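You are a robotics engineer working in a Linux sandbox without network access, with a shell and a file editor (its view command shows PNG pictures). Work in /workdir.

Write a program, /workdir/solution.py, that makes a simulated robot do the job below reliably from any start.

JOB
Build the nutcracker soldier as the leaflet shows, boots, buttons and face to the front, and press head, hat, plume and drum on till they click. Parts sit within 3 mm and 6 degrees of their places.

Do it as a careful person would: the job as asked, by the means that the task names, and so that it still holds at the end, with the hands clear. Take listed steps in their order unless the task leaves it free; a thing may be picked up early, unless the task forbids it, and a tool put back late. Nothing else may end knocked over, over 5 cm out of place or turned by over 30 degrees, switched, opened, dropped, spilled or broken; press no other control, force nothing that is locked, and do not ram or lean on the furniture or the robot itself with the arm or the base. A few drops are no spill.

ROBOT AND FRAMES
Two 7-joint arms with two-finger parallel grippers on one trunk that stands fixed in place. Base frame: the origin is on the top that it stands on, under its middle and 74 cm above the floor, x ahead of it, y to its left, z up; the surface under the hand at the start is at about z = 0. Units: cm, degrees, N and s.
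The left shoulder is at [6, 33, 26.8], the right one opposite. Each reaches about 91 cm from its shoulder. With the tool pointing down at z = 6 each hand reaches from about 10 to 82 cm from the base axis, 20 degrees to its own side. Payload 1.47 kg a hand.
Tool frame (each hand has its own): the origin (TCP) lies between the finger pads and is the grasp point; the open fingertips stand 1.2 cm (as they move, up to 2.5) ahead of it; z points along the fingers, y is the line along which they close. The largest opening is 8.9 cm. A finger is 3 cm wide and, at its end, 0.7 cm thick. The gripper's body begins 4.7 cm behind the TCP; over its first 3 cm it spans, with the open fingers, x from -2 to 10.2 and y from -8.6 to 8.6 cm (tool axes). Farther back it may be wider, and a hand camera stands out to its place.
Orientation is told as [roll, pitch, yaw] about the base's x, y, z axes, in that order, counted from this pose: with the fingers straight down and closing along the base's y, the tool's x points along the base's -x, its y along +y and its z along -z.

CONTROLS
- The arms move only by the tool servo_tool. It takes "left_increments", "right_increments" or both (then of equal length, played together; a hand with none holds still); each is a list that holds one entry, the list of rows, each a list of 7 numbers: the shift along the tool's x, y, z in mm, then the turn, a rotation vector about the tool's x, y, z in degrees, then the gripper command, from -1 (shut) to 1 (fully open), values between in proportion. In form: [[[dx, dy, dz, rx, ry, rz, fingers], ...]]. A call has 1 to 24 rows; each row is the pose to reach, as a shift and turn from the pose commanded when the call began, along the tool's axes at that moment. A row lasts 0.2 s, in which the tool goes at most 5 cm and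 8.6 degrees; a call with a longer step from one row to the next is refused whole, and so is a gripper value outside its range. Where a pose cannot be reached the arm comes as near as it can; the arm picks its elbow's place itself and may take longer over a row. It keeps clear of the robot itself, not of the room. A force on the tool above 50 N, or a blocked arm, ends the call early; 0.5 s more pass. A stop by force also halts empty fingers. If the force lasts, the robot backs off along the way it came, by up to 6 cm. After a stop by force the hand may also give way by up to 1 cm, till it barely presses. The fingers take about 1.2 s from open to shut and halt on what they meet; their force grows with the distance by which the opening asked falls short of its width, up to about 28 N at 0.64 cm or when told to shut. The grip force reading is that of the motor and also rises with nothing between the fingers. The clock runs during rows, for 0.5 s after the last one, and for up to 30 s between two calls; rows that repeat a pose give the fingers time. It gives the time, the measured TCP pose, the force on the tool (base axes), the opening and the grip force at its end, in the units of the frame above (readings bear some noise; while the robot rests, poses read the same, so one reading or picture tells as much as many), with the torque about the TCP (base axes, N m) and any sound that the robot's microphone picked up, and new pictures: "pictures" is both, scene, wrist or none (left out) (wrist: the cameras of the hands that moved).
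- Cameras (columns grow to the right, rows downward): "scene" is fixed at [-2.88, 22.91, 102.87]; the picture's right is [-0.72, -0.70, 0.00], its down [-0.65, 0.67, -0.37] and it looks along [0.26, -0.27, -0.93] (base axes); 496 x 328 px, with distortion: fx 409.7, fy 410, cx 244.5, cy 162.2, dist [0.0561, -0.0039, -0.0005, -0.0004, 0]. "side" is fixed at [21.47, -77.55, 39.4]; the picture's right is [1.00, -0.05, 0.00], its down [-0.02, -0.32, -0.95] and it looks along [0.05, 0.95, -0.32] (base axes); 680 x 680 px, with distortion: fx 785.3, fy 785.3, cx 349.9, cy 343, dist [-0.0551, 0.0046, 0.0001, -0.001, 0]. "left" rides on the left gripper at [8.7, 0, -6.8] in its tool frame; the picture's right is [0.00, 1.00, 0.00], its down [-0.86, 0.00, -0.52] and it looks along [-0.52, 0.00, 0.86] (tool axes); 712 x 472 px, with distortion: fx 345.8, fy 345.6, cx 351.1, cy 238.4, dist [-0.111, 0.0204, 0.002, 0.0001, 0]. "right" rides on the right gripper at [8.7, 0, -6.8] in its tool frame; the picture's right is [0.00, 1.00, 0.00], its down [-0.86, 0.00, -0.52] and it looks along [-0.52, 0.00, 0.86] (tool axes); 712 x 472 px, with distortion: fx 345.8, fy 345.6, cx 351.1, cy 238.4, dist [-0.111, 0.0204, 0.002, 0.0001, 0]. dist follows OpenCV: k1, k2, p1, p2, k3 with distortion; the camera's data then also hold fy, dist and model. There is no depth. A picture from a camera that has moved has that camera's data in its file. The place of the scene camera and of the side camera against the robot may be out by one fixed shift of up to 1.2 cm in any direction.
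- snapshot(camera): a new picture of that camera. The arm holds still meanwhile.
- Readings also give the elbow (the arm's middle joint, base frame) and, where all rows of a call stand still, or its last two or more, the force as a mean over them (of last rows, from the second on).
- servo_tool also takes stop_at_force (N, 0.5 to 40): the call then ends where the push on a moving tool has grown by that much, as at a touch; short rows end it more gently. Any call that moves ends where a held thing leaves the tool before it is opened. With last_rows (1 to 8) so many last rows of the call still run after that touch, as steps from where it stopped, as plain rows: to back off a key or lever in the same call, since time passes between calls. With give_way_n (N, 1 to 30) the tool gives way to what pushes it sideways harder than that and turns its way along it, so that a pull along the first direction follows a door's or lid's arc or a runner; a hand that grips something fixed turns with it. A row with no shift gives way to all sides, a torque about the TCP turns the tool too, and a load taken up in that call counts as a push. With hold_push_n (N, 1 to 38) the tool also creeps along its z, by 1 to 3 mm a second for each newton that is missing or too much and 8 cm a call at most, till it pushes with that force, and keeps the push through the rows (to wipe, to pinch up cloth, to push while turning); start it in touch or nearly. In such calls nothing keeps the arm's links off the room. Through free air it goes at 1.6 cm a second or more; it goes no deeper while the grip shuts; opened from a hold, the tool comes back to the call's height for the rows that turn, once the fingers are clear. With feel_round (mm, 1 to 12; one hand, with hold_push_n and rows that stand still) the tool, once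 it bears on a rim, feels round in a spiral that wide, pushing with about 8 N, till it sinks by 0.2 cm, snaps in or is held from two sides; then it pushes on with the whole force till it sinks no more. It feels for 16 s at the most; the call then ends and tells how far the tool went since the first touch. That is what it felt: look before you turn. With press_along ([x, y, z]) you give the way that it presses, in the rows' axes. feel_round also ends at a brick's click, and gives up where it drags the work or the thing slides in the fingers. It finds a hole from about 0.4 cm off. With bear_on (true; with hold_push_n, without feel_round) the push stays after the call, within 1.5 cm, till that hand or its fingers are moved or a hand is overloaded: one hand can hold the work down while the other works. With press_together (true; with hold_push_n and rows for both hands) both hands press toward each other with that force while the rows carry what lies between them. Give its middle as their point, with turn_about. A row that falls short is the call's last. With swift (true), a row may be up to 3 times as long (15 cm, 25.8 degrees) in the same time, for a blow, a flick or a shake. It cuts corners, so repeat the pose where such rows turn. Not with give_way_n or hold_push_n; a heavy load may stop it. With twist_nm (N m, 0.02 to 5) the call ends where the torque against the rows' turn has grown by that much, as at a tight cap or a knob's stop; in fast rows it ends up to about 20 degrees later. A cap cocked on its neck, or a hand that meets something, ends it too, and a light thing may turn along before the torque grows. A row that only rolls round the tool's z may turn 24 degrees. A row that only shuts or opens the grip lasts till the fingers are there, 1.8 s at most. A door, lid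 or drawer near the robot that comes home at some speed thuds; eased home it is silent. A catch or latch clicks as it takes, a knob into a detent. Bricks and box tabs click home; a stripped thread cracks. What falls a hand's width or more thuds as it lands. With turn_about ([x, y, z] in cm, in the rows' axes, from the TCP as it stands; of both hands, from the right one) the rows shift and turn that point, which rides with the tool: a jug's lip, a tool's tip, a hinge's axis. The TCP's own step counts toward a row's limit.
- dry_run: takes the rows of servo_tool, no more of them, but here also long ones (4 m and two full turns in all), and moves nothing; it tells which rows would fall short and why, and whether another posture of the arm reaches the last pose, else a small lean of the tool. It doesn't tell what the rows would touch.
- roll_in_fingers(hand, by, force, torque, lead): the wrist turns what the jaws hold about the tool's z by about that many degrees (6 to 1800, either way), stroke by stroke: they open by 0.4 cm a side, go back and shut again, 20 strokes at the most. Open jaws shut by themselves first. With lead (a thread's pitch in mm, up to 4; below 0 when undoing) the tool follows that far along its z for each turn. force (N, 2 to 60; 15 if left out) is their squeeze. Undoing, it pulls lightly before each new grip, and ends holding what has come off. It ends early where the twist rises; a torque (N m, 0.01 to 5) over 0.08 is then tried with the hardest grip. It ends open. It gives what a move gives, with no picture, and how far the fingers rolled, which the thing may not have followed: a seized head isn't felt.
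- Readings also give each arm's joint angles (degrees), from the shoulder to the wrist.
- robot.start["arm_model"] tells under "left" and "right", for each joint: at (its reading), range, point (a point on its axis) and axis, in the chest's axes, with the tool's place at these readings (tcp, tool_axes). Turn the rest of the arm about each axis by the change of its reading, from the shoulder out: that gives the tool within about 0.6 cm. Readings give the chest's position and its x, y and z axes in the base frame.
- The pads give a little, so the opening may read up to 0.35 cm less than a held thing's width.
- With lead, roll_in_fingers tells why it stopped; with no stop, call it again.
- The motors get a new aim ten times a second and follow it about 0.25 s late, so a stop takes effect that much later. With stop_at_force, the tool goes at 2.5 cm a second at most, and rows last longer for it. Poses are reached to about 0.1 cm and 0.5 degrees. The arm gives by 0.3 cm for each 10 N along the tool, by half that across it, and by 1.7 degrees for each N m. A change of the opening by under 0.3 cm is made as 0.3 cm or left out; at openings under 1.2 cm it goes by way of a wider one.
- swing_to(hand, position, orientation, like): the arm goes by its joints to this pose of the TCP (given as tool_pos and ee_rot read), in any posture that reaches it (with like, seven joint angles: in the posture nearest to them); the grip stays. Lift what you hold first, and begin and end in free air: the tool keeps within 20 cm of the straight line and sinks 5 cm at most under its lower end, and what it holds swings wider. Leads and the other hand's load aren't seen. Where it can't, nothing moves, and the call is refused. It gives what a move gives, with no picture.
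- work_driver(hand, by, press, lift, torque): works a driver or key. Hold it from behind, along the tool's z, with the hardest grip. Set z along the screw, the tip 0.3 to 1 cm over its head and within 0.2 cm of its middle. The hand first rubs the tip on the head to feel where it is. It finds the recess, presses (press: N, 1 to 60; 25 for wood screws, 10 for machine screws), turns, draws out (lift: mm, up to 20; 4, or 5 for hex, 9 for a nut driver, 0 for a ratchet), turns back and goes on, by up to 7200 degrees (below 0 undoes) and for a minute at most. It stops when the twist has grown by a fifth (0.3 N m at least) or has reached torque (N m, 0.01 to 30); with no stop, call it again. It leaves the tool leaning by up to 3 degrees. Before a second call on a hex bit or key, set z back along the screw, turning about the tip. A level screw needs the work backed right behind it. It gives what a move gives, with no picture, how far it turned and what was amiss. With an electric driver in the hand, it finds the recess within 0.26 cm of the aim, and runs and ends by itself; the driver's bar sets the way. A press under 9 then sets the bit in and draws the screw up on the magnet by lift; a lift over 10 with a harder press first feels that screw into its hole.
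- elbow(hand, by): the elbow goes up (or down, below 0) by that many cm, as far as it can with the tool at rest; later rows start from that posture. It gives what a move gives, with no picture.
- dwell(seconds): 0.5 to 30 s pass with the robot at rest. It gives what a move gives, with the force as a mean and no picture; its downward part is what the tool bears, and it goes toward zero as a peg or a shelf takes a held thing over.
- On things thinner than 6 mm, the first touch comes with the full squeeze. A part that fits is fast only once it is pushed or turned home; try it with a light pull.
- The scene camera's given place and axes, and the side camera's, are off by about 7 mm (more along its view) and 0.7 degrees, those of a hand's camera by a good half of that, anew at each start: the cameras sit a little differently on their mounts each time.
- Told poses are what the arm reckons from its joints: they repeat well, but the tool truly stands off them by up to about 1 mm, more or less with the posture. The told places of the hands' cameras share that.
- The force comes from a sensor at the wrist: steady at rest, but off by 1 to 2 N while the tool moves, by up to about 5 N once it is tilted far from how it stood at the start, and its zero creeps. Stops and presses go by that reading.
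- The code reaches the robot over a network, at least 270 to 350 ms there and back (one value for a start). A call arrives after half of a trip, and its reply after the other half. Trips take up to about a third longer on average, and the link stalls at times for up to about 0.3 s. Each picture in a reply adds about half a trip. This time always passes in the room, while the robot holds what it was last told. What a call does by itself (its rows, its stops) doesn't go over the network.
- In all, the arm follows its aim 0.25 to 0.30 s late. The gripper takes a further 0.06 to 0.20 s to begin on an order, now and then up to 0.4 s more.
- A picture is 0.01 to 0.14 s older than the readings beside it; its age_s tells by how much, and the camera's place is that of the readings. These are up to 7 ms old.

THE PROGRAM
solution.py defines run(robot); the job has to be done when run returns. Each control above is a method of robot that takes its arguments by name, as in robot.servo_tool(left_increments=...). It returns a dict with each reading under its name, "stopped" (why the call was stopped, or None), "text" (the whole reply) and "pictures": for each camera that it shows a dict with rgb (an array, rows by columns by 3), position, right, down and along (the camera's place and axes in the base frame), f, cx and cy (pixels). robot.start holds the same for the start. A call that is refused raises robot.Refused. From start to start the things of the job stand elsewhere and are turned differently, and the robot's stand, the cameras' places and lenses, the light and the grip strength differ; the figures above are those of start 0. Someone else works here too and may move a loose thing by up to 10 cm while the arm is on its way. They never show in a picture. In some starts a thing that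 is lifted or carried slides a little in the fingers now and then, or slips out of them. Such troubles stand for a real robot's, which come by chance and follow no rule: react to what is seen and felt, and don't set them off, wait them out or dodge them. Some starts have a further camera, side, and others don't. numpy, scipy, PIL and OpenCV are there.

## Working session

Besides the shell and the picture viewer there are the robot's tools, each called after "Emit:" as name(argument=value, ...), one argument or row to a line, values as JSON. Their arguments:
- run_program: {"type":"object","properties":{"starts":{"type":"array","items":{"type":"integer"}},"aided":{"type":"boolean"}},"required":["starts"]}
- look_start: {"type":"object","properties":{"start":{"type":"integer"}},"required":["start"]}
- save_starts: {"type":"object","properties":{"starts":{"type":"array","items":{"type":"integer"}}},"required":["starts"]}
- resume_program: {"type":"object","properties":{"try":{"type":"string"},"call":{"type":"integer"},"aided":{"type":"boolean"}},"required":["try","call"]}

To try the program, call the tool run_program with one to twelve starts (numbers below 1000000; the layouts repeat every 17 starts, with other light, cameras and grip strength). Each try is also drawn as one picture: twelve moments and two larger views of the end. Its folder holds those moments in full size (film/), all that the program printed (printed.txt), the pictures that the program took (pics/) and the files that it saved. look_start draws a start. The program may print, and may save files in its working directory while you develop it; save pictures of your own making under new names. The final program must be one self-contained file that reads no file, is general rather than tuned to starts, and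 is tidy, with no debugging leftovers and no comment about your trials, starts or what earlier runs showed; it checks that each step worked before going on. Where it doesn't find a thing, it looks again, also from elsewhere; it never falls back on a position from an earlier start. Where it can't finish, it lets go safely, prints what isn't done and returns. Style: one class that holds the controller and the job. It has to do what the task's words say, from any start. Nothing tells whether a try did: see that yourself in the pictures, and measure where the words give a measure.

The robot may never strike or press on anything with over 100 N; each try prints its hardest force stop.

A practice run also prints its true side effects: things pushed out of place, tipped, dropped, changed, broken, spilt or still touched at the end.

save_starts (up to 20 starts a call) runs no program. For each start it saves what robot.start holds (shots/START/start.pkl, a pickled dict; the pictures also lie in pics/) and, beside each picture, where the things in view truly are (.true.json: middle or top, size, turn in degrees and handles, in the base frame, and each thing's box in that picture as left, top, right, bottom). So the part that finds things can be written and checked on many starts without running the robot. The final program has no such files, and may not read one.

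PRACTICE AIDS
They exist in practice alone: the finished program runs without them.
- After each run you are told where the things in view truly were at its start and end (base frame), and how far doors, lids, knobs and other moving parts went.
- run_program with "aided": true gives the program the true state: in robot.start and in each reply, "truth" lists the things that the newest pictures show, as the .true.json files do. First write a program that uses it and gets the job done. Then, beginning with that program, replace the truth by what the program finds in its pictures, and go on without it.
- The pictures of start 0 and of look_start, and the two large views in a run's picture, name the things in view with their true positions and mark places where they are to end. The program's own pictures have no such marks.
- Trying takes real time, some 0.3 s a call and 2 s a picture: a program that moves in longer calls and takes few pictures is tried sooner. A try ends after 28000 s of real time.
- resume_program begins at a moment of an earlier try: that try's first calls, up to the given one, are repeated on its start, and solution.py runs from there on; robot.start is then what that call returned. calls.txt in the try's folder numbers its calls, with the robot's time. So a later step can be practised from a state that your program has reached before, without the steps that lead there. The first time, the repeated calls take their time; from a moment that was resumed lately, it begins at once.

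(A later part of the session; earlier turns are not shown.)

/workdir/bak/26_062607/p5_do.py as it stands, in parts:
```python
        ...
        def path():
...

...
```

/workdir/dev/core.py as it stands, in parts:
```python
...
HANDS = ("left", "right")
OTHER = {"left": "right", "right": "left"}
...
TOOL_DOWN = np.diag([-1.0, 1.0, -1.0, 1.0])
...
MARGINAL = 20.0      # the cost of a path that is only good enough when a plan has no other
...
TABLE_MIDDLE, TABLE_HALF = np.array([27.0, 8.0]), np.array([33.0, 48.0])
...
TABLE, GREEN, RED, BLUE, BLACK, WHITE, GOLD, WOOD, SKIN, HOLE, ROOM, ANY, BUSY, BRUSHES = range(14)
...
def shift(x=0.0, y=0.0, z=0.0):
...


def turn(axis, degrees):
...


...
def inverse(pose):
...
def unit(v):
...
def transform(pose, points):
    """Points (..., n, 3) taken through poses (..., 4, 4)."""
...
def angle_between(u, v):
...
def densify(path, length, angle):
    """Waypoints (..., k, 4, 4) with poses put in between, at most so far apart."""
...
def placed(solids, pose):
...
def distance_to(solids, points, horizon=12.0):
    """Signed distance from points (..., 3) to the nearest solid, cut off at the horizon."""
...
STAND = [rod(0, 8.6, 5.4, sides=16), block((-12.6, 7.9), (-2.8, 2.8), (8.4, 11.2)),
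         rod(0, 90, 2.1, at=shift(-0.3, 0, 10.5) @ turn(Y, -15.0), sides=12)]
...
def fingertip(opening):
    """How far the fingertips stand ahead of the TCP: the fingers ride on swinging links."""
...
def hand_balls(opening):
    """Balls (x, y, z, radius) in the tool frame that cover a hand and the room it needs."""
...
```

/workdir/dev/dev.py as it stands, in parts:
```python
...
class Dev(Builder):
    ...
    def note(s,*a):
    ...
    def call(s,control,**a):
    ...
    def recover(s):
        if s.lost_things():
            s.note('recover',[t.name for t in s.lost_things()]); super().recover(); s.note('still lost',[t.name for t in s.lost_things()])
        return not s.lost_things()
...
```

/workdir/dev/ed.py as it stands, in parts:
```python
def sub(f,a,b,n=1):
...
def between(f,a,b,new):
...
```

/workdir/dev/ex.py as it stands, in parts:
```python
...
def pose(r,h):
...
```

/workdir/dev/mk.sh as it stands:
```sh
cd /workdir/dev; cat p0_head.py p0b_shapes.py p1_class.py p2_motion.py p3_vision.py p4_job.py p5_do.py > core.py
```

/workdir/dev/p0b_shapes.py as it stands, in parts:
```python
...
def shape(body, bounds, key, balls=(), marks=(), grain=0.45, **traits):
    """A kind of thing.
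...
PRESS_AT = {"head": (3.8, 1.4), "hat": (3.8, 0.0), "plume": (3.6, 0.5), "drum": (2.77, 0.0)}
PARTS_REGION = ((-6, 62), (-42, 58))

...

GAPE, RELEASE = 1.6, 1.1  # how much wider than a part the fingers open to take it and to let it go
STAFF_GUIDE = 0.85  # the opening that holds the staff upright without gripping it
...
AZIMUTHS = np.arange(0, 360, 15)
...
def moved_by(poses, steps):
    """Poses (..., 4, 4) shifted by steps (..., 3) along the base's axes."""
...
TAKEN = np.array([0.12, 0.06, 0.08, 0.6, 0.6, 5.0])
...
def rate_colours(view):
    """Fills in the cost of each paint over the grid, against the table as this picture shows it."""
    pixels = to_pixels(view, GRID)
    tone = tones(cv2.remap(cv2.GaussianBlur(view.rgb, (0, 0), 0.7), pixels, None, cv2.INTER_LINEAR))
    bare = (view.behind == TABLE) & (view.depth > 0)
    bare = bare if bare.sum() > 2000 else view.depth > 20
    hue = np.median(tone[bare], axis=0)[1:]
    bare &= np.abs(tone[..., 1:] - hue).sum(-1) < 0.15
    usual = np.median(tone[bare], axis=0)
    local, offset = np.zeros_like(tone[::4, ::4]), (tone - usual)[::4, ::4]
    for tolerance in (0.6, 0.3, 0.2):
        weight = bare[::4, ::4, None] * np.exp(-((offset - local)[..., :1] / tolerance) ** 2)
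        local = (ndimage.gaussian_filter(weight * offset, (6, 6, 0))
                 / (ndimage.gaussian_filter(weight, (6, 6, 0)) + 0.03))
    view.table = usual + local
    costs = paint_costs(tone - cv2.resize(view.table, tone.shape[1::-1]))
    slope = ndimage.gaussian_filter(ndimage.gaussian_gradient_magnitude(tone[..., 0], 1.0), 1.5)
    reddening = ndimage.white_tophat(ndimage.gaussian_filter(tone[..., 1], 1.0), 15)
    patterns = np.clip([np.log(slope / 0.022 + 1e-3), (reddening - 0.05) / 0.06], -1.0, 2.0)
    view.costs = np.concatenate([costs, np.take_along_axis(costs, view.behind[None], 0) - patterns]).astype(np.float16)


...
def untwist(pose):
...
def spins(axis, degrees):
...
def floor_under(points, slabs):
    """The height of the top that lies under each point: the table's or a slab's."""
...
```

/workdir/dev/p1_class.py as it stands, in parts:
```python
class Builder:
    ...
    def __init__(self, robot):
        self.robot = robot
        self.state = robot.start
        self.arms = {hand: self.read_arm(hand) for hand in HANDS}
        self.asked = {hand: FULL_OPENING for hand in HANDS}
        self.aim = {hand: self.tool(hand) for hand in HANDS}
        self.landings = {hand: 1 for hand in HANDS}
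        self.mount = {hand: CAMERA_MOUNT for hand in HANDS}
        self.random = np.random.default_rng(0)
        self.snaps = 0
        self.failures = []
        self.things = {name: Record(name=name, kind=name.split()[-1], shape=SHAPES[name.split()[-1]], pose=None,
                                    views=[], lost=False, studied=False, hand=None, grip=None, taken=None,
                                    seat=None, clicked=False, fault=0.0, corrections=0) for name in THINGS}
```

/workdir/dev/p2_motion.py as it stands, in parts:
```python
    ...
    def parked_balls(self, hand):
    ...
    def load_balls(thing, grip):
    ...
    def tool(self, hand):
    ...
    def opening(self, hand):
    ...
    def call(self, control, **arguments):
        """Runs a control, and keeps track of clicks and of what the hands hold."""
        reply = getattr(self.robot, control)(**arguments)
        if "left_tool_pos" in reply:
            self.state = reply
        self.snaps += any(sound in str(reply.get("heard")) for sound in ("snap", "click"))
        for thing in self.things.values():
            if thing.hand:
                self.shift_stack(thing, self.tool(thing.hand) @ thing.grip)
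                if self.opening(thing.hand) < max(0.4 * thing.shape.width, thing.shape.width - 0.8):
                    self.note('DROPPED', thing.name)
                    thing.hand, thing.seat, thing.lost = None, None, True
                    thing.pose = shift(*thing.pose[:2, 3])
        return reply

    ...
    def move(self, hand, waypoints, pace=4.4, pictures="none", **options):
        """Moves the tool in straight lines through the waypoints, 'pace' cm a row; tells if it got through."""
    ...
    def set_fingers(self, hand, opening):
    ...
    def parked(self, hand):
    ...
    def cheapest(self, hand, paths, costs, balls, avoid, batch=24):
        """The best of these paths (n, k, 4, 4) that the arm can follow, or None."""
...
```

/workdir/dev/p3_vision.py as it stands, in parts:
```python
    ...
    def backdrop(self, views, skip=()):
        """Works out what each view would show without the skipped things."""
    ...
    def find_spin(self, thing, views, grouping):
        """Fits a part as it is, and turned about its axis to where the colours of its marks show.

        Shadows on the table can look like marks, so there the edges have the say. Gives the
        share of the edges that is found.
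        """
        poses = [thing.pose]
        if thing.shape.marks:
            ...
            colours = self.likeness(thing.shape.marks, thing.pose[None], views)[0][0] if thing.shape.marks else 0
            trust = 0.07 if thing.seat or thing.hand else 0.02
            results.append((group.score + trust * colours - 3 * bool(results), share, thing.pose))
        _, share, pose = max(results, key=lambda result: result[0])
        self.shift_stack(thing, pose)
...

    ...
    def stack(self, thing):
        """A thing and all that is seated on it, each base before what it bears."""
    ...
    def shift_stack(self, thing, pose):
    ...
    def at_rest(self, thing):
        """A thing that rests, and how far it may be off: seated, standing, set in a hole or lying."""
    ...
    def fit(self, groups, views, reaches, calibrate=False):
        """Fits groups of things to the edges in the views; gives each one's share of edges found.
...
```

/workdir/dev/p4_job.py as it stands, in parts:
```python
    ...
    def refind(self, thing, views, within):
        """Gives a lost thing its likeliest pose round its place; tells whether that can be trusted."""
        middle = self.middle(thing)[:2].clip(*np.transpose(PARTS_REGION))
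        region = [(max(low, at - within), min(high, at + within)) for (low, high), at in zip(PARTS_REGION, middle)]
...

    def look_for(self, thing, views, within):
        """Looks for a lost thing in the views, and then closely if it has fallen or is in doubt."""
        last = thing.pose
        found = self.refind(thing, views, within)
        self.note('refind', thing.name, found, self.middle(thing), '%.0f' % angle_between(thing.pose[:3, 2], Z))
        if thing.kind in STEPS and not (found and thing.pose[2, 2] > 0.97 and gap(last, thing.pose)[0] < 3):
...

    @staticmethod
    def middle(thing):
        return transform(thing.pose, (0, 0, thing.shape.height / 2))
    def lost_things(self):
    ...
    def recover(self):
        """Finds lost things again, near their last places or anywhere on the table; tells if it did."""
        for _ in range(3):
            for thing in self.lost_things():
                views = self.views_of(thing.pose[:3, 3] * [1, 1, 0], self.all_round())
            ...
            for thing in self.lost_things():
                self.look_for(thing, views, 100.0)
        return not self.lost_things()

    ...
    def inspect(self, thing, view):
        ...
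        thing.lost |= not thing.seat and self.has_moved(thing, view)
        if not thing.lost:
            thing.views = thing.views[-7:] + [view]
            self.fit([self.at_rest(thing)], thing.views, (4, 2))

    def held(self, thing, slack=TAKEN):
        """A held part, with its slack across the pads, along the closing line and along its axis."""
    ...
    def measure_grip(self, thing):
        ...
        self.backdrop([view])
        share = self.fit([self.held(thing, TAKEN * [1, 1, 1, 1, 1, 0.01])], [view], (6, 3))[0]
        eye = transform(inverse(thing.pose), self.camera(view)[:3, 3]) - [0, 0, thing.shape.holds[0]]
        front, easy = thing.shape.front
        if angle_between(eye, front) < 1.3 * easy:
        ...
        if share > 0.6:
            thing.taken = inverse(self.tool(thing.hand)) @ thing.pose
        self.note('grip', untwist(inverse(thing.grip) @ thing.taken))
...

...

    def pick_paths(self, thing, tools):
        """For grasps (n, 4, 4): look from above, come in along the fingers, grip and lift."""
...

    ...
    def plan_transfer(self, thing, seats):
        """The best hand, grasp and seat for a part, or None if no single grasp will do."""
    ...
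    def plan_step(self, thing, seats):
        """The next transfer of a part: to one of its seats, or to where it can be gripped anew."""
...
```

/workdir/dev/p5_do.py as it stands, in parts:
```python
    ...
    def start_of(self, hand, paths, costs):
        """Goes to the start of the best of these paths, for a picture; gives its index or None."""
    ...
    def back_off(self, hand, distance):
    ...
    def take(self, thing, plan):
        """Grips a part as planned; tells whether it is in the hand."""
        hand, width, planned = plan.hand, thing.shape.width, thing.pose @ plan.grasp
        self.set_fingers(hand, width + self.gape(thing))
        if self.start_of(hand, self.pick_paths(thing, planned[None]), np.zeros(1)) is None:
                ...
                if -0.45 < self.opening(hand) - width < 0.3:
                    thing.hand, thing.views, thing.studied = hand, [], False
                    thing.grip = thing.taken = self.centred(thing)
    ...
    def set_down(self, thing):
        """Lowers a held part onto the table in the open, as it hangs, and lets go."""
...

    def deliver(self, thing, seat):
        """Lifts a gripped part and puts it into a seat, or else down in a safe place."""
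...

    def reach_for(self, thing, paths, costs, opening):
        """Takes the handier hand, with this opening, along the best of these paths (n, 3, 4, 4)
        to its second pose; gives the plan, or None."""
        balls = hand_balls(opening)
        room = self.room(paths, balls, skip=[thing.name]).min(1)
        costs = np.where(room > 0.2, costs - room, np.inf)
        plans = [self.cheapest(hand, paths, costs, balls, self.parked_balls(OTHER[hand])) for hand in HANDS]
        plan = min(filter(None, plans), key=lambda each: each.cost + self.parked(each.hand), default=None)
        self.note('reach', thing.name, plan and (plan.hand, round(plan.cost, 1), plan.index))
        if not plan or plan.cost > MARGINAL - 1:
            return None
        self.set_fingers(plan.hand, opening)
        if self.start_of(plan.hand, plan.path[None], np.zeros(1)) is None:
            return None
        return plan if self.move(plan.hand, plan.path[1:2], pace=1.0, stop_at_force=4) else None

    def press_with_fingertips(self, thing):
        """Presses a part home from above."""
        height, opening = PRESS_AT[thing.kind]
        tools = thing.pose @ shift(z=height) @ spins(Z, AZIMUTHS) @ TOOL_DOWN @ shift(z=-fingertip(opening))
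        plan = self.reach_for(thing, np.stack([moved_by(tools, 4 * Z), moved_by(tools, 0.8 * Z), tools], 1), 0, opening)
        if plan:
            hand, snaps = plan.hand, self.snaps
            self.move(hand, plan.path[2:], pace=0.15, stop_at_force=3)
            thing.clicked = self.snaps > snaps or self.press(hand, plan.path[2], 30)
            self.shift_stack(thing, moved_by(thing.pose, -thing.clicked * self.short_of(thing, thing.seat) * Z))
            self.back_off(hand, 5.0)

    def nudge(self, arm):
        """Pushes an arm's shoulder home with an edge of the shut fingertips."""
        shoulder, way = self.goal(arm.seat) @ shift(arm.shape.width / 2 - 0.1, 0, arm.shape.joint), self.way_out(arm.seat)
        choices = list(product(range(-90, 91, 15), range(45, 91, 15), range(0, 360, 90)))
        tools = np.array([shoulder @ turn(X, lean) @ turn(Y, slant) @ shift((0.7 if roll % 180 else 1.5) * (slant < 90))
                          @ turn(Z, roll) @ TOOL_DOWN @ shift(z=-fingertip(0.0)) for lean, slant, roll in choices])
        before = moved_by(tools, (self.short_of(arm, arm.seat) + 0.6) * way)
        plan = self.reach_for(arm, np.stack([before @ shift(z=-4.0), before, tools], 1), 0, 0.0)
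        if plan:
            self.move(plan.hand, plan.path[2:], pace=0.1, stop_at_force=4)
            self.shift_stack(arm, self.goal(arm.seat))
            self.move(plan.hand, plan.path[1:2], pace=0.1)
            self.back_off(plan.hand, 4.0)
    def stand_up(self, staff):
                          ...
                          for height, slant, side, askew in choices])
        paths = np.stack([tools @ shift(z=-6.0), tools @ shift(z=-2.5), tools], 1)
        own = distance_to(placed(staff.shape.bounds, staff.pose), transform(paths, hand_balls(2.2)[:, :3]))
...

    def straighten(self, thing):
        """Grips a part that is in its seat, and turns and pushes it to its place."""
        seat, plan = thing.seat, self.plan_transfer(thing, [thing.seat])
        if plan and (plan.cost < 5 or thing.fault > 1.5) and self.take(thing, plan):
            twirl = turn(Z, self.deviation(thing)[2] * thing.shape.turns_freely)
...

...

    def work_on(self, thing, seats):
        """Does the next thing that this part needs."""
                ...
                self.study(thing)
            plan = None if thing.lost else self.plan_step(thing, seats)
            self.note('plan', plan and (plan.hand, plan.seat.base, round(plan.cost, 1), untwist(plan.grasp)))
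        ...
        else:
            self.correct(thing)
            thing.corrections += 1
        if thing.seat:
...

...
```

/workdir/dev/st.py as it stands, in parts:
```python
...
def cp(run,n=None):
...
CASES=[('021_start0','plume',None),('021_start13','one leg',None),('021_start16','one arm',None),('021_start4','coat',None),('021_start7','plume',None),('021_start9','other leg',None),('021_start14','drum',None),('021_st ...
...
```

```bash
cd /workdir/dev; export OMP_NUM_THREADS=1 OPENBLAS_NUM_THREADS=1; cat > e.py <<'E'
from ed import *
sub('p3_vision.py','''        Shadows on the table can look like marks, so there the edges have the say. Gives the
        share of the edges that is found.
''','''        Shadows on the table can look like marks, so there the edges have the say. A held part
        seldom rolls, so that needs strong signs. Gives the share of the edges that is found.
''')
sub('p3_vision.py','''            trust = 0.07 if thing.seat or thing.hand else 0.02
            results.append((group.score + trust * colours - 3 * bool(results), share, thing.pose))
''','''            trust, doubt = 0.07 if thing.seat or thing.hand else 0.02, 25 if thing.hand else 3
            results.append((group.score + trust * colours - doubt * bool(results), share, thing.pose))
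''')
between('p4_job.py','        share = self.fit([self.held(thing, TAKEN * [1, 1, 1, 1, 1, 0.01])]','            thing.taken = inverse','''        self.fit([self.held(thing, TAKEN * [1, 1, 1, 1, 1, 0.01])], [view], (6, 3))
        if self.find_spin(thing, [view], self.held) > 0.6:
''')
# table beyond its sure part
sub('p0b_shapes.py','''    slope = ndimage.gaussian_filter(ndimage.gaussian_gradient_magnitude''','''    table_too = (ndimage.uniform_filter(1.0 * (costs[TABLE] < costs[ANY] + 1), 45) > 0.55) & (view.depth > 15)
    for paints in (view.behind, view.bare[1]):
        paints[table_too & (paints == ROOM)] = TABLE
    slope = ndimage.gaussian_filter(ndimage.gaussian_gradient_magnitude''')
sub('p0b_shapes.py','''    """Fills in the cost of each paint over the grid, against the table as this picture shows it."""''',
'''    """Fills in the cost of each paint over the grid, against the table as this picture shows it.

    What looks like the table beyond its sure part is taken for the table as well.
    """''')
sub('p0b_shapes.py','PARTS_REGION = ((-6, 62), (-42, 58))','PARTS_REGION, WHOLE_TABLE = ((-6, 62), (-42, 58)), ((-12, 72), (-60, 74))')
s=open('p4_job.py').read().replace('PARTS_REGION','WHOLE_TABLE').replace('self.look_for(thing, views, 100.0)','self.look_for(thing, views, np.inf)'); open('p4_job.py','w').write(s)
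sub('p4_job.py','''        last = thing.pose
        found = self.refind(thing, views, within)
''','''        last, rack = thing.pose, self.things["rack"]
        self.backdrop(views)
        if not rack.lost:
            self.fit([self.at_rest(rack)], views, (6, 3))
        found = self.refind(thing, views, within)
''')
# narrow gape
sub('p0b_shapes.py','GAPE, RELEASE = 1.6, 1.1  # how much wider than a part the fingers open to take it and to let it go',
 '# How much wider than a part the fingers open to take it, to take it in a tight place and to let it go.\nGAPE, NARROW_GAPE, RELEASE = 1.6, 0.7, 1.1')
between('p4_job.py','    @staticmethod\n    def gape','    def pick_paths','')
for f in('p4_job.py','p5_do.py'):
    s=open(f).read().replace('self.gape(thing)','thing.gape'); open(f,'w').write(s)
sub('p1_class.py','seat=None, clicked=False, fault=0.0, corrections=0)','gape=GAPE, gripped=0.0, seat=None, clicked=False, fault=0.0, corrections=0)\n                      ')
sub('p1_class.py','\n                       for name','\n                       for name')
sub('p5_do.py','''        seat, plan = thing.seat, self.plan_transfer(thing, [thing.seat])
''','''        thing.gape = RELEASE
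        seat, plan = thing.seat, self.plan_transfer(thing, [thing.seat])
''')
between('p5_do.py','            plan = None if thing.lost else self.plan_step','        else:\n            self.correct','''            if not thing.lost:
                self.transfer(thing, seats)
''')
sub('p5_do.py','''    def work_on(self''','''    def transfer(self, thing, seats):
        """Takes a loose part one step nearer to its seat."""
        for gape in (GAPE, NARROW_GAPE):
            thing.gape = gape
            plan = self.plan_step(thing, seats)
            self.note('plan', gape, plan and (plan.hand, plan.seat.base, round(plan.cost, 1), untwist(plan.grasp)))
            if plan:
                if self.take(thing, plan):
                    self.deliver(thing, plan.seat)
                return
        self.shove(thing)

    def work_on(self''')
# caught by the peg
sub('p2_motion.py','''                if self.opening(thing.hand) < max(0.4 * thing.shape.width, thing.shape.width - 0.8):
                    self.note('DROPPED', thing.name)
''','''                if self.opening(thing.hand) < max(0.4 * thing.gripped, thing.gripped - 0.8):
                    self.note('DROPPED', thing.name)
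                    self.dropped.append((thing.hand, thing))
''')
sub('p1_class.py','        self.failures = []\n','        self.failures = []\n        self.dropped = []\n')
sub('p5_do.py','thing.hand, thing.views, thing.studied = hand, [], False','thing.hand, thing.gripped, thing.views, thing.studied = hand, width, [], False')
sub('p5_do.py','''    def deliver(self''','''    def empty_hands(self):
        """Fingers that have lost a part may have shut on its peg: then it is set down."""
        while self.dropped:
            hand, thing = self.dropped.pop()
            self.call("dwell", seconds=2.0)
            if self.opening(hand) > 0.4:
                self.note('CAUGHT', thing.name, self.opening(hand))
                pads = transform(inverse(thing.grip), (0, 0, fingertip(0.8) - 1.2))
                thing.grip = thing.grip @ shift(z=pads[2] - thing.shape.height + 0.6)
                thing.hand, thing.gripped = hand, self.opening(hand)
                self.set_down(thing)

    def deliver(self''')
sub('p4_job.py','''tells if it did."""
        for _ in range(3):''','''tells if it did."""
        self.empty_hands()
        for _ in range(3):''')
between('p5_do.py','    def reach_for','    def press_with_fingertips','''    def reach_for(self, thing, paths, costs, opening):
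        """Takes the handier hand, with this opening, along the best of these paths (n, 3, 4, 4) to
        its second pose, from which on it may touch the thing; gives the plan, or None."""
        balls, room = hand_balls(opening), np.where(np.isfinite(costs), np.ones(len(paths)), 0)
        for stretch, skip in ((paths[:, 1::-1], []), (paths[:, 1:], [thing.name])):
            for tools in densify(stretch, 1.5, 15.0).swapaxes(0, 1):
                clear = room > 0.15
                room[clear] = np.minimum(room[clear], self.room(tools[clear], balls, skip))
        costs = np.where(room > 0.15, costs - room, np.inf)
        plans = [self.cheapest(hand, paths, costs, balls, self.parked_balls(OTHER[hand])) for hand in HANDS]
        plan = min(filter(None, plans), key=lambda each: each.cost + self.parked(each.hand), default=None)
        self.note('reach', thing.name, np.isfinite(costs).sum(), plan and (plan.hand, round(plan.cost, 1), plan.index))
        if not plan or plan.cost > MARGINAL - 5:
            return None
        self.set_fingers(plan.hand, opening)
        if self.start_of(plan.hand, plan.path[None], np.zeros(1)) is None:
            return None
        return plan if self.move(plan.hand, plan.path[1:2], pace=1.0, stop_at_force=4) else None

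    def pushes(self, thing):
        """The level shifts (n, 3) by which a part can slide to where it has more room, with their costs."""
        balls = self.load_balls(thing, thing.pose)
        slabs = [self.things[name] for name in ("rack", "plinth")]
        beneath = [slab.name for slab in slabs if floor_under(self.middle(thing), [slab])]
        obstacles = self.obstacles([thing.name] + beneath) + STAND
        lengths = np.arange(15.0)
        shifts = spins(Z, AZIMUTHS)[:, None, :3, 0] * lengths[:, None]
        room = (distance_to(obstacles, shifts[:, :, None] + balls[:, :3]) - balls[:, 3]).min(-1)
        ends = self.middle(thing) + shifts
        outside = np.maximum(np.abs(ends[..., :2] - TABLE_MIDDLE) - TABLE_HALF + 10, 0).sum(-1)
        costs = (0.08 * lengths + 0.3 * outside - np.minimum(room, 3)
                 - 0.5 * np.minimum(distance_to(obstacles, ends + 8 * Z), 10))
        costs[(np.minimum.accumulate(room, 1) < min(room[0, 0], 0.5) - 0.3) | (lengths < 3)] = np.inf
        best = np.arange(len(costs)), costs.argmin(1)
        return shifts[best], costs[best] - costs.min(initial=0) + self.random.uniform(0, 0.5, len(costs))

    def shove(self, thing):
        """Pushes a part that cannot be gripped where it lies to a freer place, with shut fingertips."""
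        lowest, tip = transform(thing.pose, thing.shape.corners)[:, 2].min(), fingertip(0.0)
        leans = [(0, 0, roll) for roll in range(0, 360, 45)] + list(product(range(0, 360, 45), (25, 50), range(0, 360, 90)))
        hands = np.array([turn(Z, toward) @ turn(Y, lean) @ turn(Z, roll) @ TOOL_DOWN @ shift(z=0.3 - tip)
                          for toward, lean, roll in leans])
        balls, bounds = hand_balls(0.0), placed(thing.shape.bounds, thing.pose)
        hands[:, 2, 3] += lowest + 0.25 + (balls[:, 3] - transform(hands, balls[:, :3])[..., 2]).max(-1)
        paths, costs = [], []
        for (push, cost), share, apart in product(zip(*self.pushes(thing)), (0.1, 0.5, 0.9), (1.3, 2.1)):
            way, aim = unit(push), transform(thing.pose, (0, 0, share * thing.shape.height))
            if np.isfinite(cost):
                line = aim - np.outer(np.arange(0, 14, 0.2), way)
                start = line[np.argmax(distance_to(bounds, line) > apart)] * [1, 1, 0]
                lever = np.linalg.norm(np.cross(aim - self.middle(thing), way))
                glancing = np.abs(np.sin(2 * np.radians(angle_between(way, thing.pose[:3, 2]))))
                tools = moved_by(hands, start)
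                paths += list(np.stack([tools @ shift(z=-5.0), tools, moved_by(tools, push + (apart - 1) * way)], 1))
                costs += [cost + 0.4 * lever + glancing + lean / 100 for _, lean, _ in leans]
        plan = paths and self.reach_for(thing, np.array(paths), np.array(costs), 0.0)
        if plan:
            start = self.tool(plan.hand)[:3, 3]
            self.move(plan.hand, plan.path[2:], pace=0.4, stop_at_force=6)
            pushed = self.tool(plan.hand)[:3, 3] - start
            self.note('SHOVE', thing.name, self.middle(thing), pushed)
            thing.pose, thing.lost = moved_by(thing.pose, pushed * [1, 1, 0]), True
            self.move(plan.hand, plan.path[1::-1], pace=1.0, stop_at_force=6)

''')
between('p5_do.py','        paths = np.stack([tools @ shift(z=-6.0), tools @ shift(z=-2.5)','    def straighten','''        paths = np.stack([tools @ shift(z=-6.0), tools, tools], 1)
        plan = self.reach_for(staff, paths, (choices[:, 3] / 25) ** 2, 2.2)
        if plan:
            self.set_fingers(plan.hand, STAFF_GUIDE)
            self.set_fingers(plan.hand, 2.2)
            self.shift_stack(staff, goal)
            self.back_off(plan.hand, 6.0)

''')
sub('dev.py','''        if s.lost_things():
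            s.note('recover\'''','''        s.empty_hands()
        if s.lost_things():
            s.note('recover\'''')
E
python e.py; sh mk.sh; cat p1_class.py | tail -6
cat > q27.py <<'E'
from st import *
for run,name,n in CASES[:7]:
    b=cp(run,n); t=b.things[name]; t0=time.time(); b.note=lambda *a:print('   ',*a)
    def stop(h,o): raise KeyError
    b.set_fingers=stop; ch=b.cheapest; P=[]
    b.cheapest=lambda *a:(P.append(ch(*a)),P[-1])[1]
    try: b.shove(t)
    except KeyError: pass
    for p in P:
        if p: print('   ',p.hand,'%.1f'%p.cost,'tip',transform(p.path[1],(0,0,2.4)),'push',p.path[2,:3,3]-p.path[1,:3,3],'z',p.path[1,:3,2])
    print(run,name,b.middle(t),t.pose[:3,2],'%.0fs'%(time.time()-t0))
E
python q27.py
```

```text
        self.dropped = []
        self.things = {name: Record(name=name, kind=name.split()[-1], shape=SHAPES[name.split()[-1]], pose=None,
                                    views=[], lost=False, studied=False, hand=None, grip=None, taken=None,
                                    gape=GAPE, gripped=0.0, seat=None, clicked=False, fault=0.0, corrections=0)
                       for name in THINGS}

    reach plume 0 None
021_start0 plume [12.7  35.87  0.73] [-0.77  0.64  0.  ] 0s
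    reach one leg 109 ('left', np.float64(3.1), np.int64(5016))
    left 3.1 tip [42.88 31.13  0.81] push [ -3.91 -14.59   0.  ] z [ 0.3   0.3  -0.91]
    right 2.4 tip [42.88 31.13  0.81] push [ -3.91 -14.59   0.  ] z [ 0.3   0.3  -0.91]
021_start13 one leg [40.97 24.27  1.07] [ 0.04 -1.   -0.  ] 0s
    reach one arm 12 ('right', np.float64(7.3), np.int64(4918))
    left 8.8 tip [11.86  2.73  3.85] push [-2.33 -2.33  0.  ] z [-0.54 -0.54 -0.64]
    right 7.3 tip [11.86  2.73  3.85] push [-2.33 -2.33  0.  ] z [-0.54 -0.54 -0.64]
021_start16 one arm [10.33  1.21  0.87] [ 0.46 -0.89  0.  ] 1s
    reach coat 101 ('left', np.float64(1.3), np.int64(1583))
    left 1.3 tip [ 4.91 -7.81  0.56] push [9.26 9.26 0.  ] z [-0.54  0.54 -0.64]
    right 2.3 tip [10.71  1.56  0.56] push [ -2.92 -10.91   0.  ] z [-0.77  0.   -0.64]
021_start4 coat [ 9.6  -3.46  2.62] [ 0.46  0.89 -0.  ] 1s
    reach plume 1706 ('right', np.float64(0.7), np.int64(8034))
    left 0.5 tip [39.96 22.55  3.21] push [-7.05  1.89  0.  ] z [ 0.    0.42 -0.91]
    right 0.7 tip [37.97 27.19  3.21] push [ 0.  -9.1  0. ] z [ 0.42 -0.   -0.91]
021_start7 plume [37.84 22.99  3.13] [-0.13 -0.99 -0.07] 2s
    reach other leg 350 ('left', np.float64(1.5), np.int64(2531))
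    left 1.5 tip [39.93 24.96  0.45] push [ 3.13 11.69  0.  ] z [-0.42  0.   -0.91]
    right 5.0 tip [42.59 27.12  0.45] push [-0.85  3.19  0.  ] z [-0.3   0.3  -0.91]
021_start9 other leg [41.39 31.86  1.09] [-0.13 -0.99 -0.  ] 1s
    reach drum 327 ('left', np.float64(0.7), np.int64(1579))
    left 0.7 tip [37.7  30.03  0.4 ] push [9.97 9.97 0.  ] z [-0.3   0.3  -0.91]
    right 1.3 tip [37.1  34.16  3.81] push [ 5.16 -5.16  0.  ] z [-0.54  0.54 -0.64]
021_start14 drum [40.34 32.48  1.84] [-0.73 -0.68  0.02] 1s
```

```bash
cd /workdir/dev; ls; wc -l p*.py; cat stub.py; cat mk.sh; cat final.py
```

```text
__pycache__
au.py
bak.sh
c1.py
c2.py
c3.py
c4.py
cal0.pkl
cal14.pkl
cal15.pkl
cal16.pkl
cal2.pkl
cal3.pkl
cal4.pkl
cal9.pkl
core.py
dev.py
dims.py
e.py
e1.py
e10.py
e11.py
e12.py
e2.py
e3.py
e4.py
e5.py
e6.py
e7.py
e8.py
e9.py
ed.py
ex.py
final.py
full.py
lay0.pkl
lay1.pkl
lay10.pkl
lay11.pkl
lay12.pkl
lay13.pkl
lay14.pkl
lay15.pkl
lay16.pkl
lay2.pkl
lay3.pkl
lay4.pkl
lay5.pkl
lay6.pkl
lay8.pkl
lay9.pkl
lg.py
mem.py
mem2.py
mk.sh
mont.py
notes.txt
o1
o2
p0_head.py
p0b_shapes.py
p1_class.py
p2_motion.py
p3_vision.py
p4_job.py
p5_do.py
q1.py
q10.py
q11.py
q12.py
q13.py
q14.py
q15.py
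q16.py
q17.py
q18.py
q19.py
q2.py
q20.py
q21.py
q22.py
q23.py
q24.py
q25.py
q26.py
q27.py
q3.py
q4.py
q5.py
q6.py
q7.py
q8.py
q9.py
res.py
resume.txt
rows.pkl
rows2.pkl
rp.py
shapes0.py
st.py
stub.py
survey.py
t1.py
t10.py
t11.py
t12.py
t13.py
t14.py
t15.py
t16.py
t17.py
t2.py
t3.py
t4.py
t5.py
t6.py
t7.py
t8.py
t9.py
te.py
tm.py
tour.py
tp.py
tq.py
tq2.py
tq3.py
tr.py
tr2.py
truth.py
tt.py
tv.py
tva.sh
vis0.py
x1.py
x2.py
   275 p0_head.py
   456 p0b_shapes.py
    20 p1_class.py
   406 p2_motion.py
   307 p3_vision.py
   374 p4_job.py
   521 p5_do.py
  2359 total
import sys
sys.path.insert(0,'/workdir/dev')
from dev import run
cd /workdir/dev; cat p0_head.py p0b_shapes.py p1_class.py p2_motion.py p3_vision.py p4_job.py p5_do.py > core.py
"""core.py without its development notes -> final solution"""
import ast,re,sys
src=open('/workdir/dev/core.py').read().split('\n'); drop=set()
for n in ast.walk(ast.parse('\n'.join(src))):
    if isinstance(n,ast.Expr) and isinstance(n.value,ast.Call) and isinstance(n.value.func,ast.Attribute) and n.value.func.attr in('note','checkpoint'):
        drop|=set(range(n.lineno-1,n.end_lineno))
out='\n'.join(l for i,l in enumerate(src) if i not in drop)
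ast.parse(out); assert 'self.note' not in out and 'checkpoint' not in out
open(sys.argv[1] if len(sys.argv)>1 else '/workdir/solution.py','w').write(out)
print(len(out.split('\n')),'lines; longest',max(map(len,out.split('\n'))))
```

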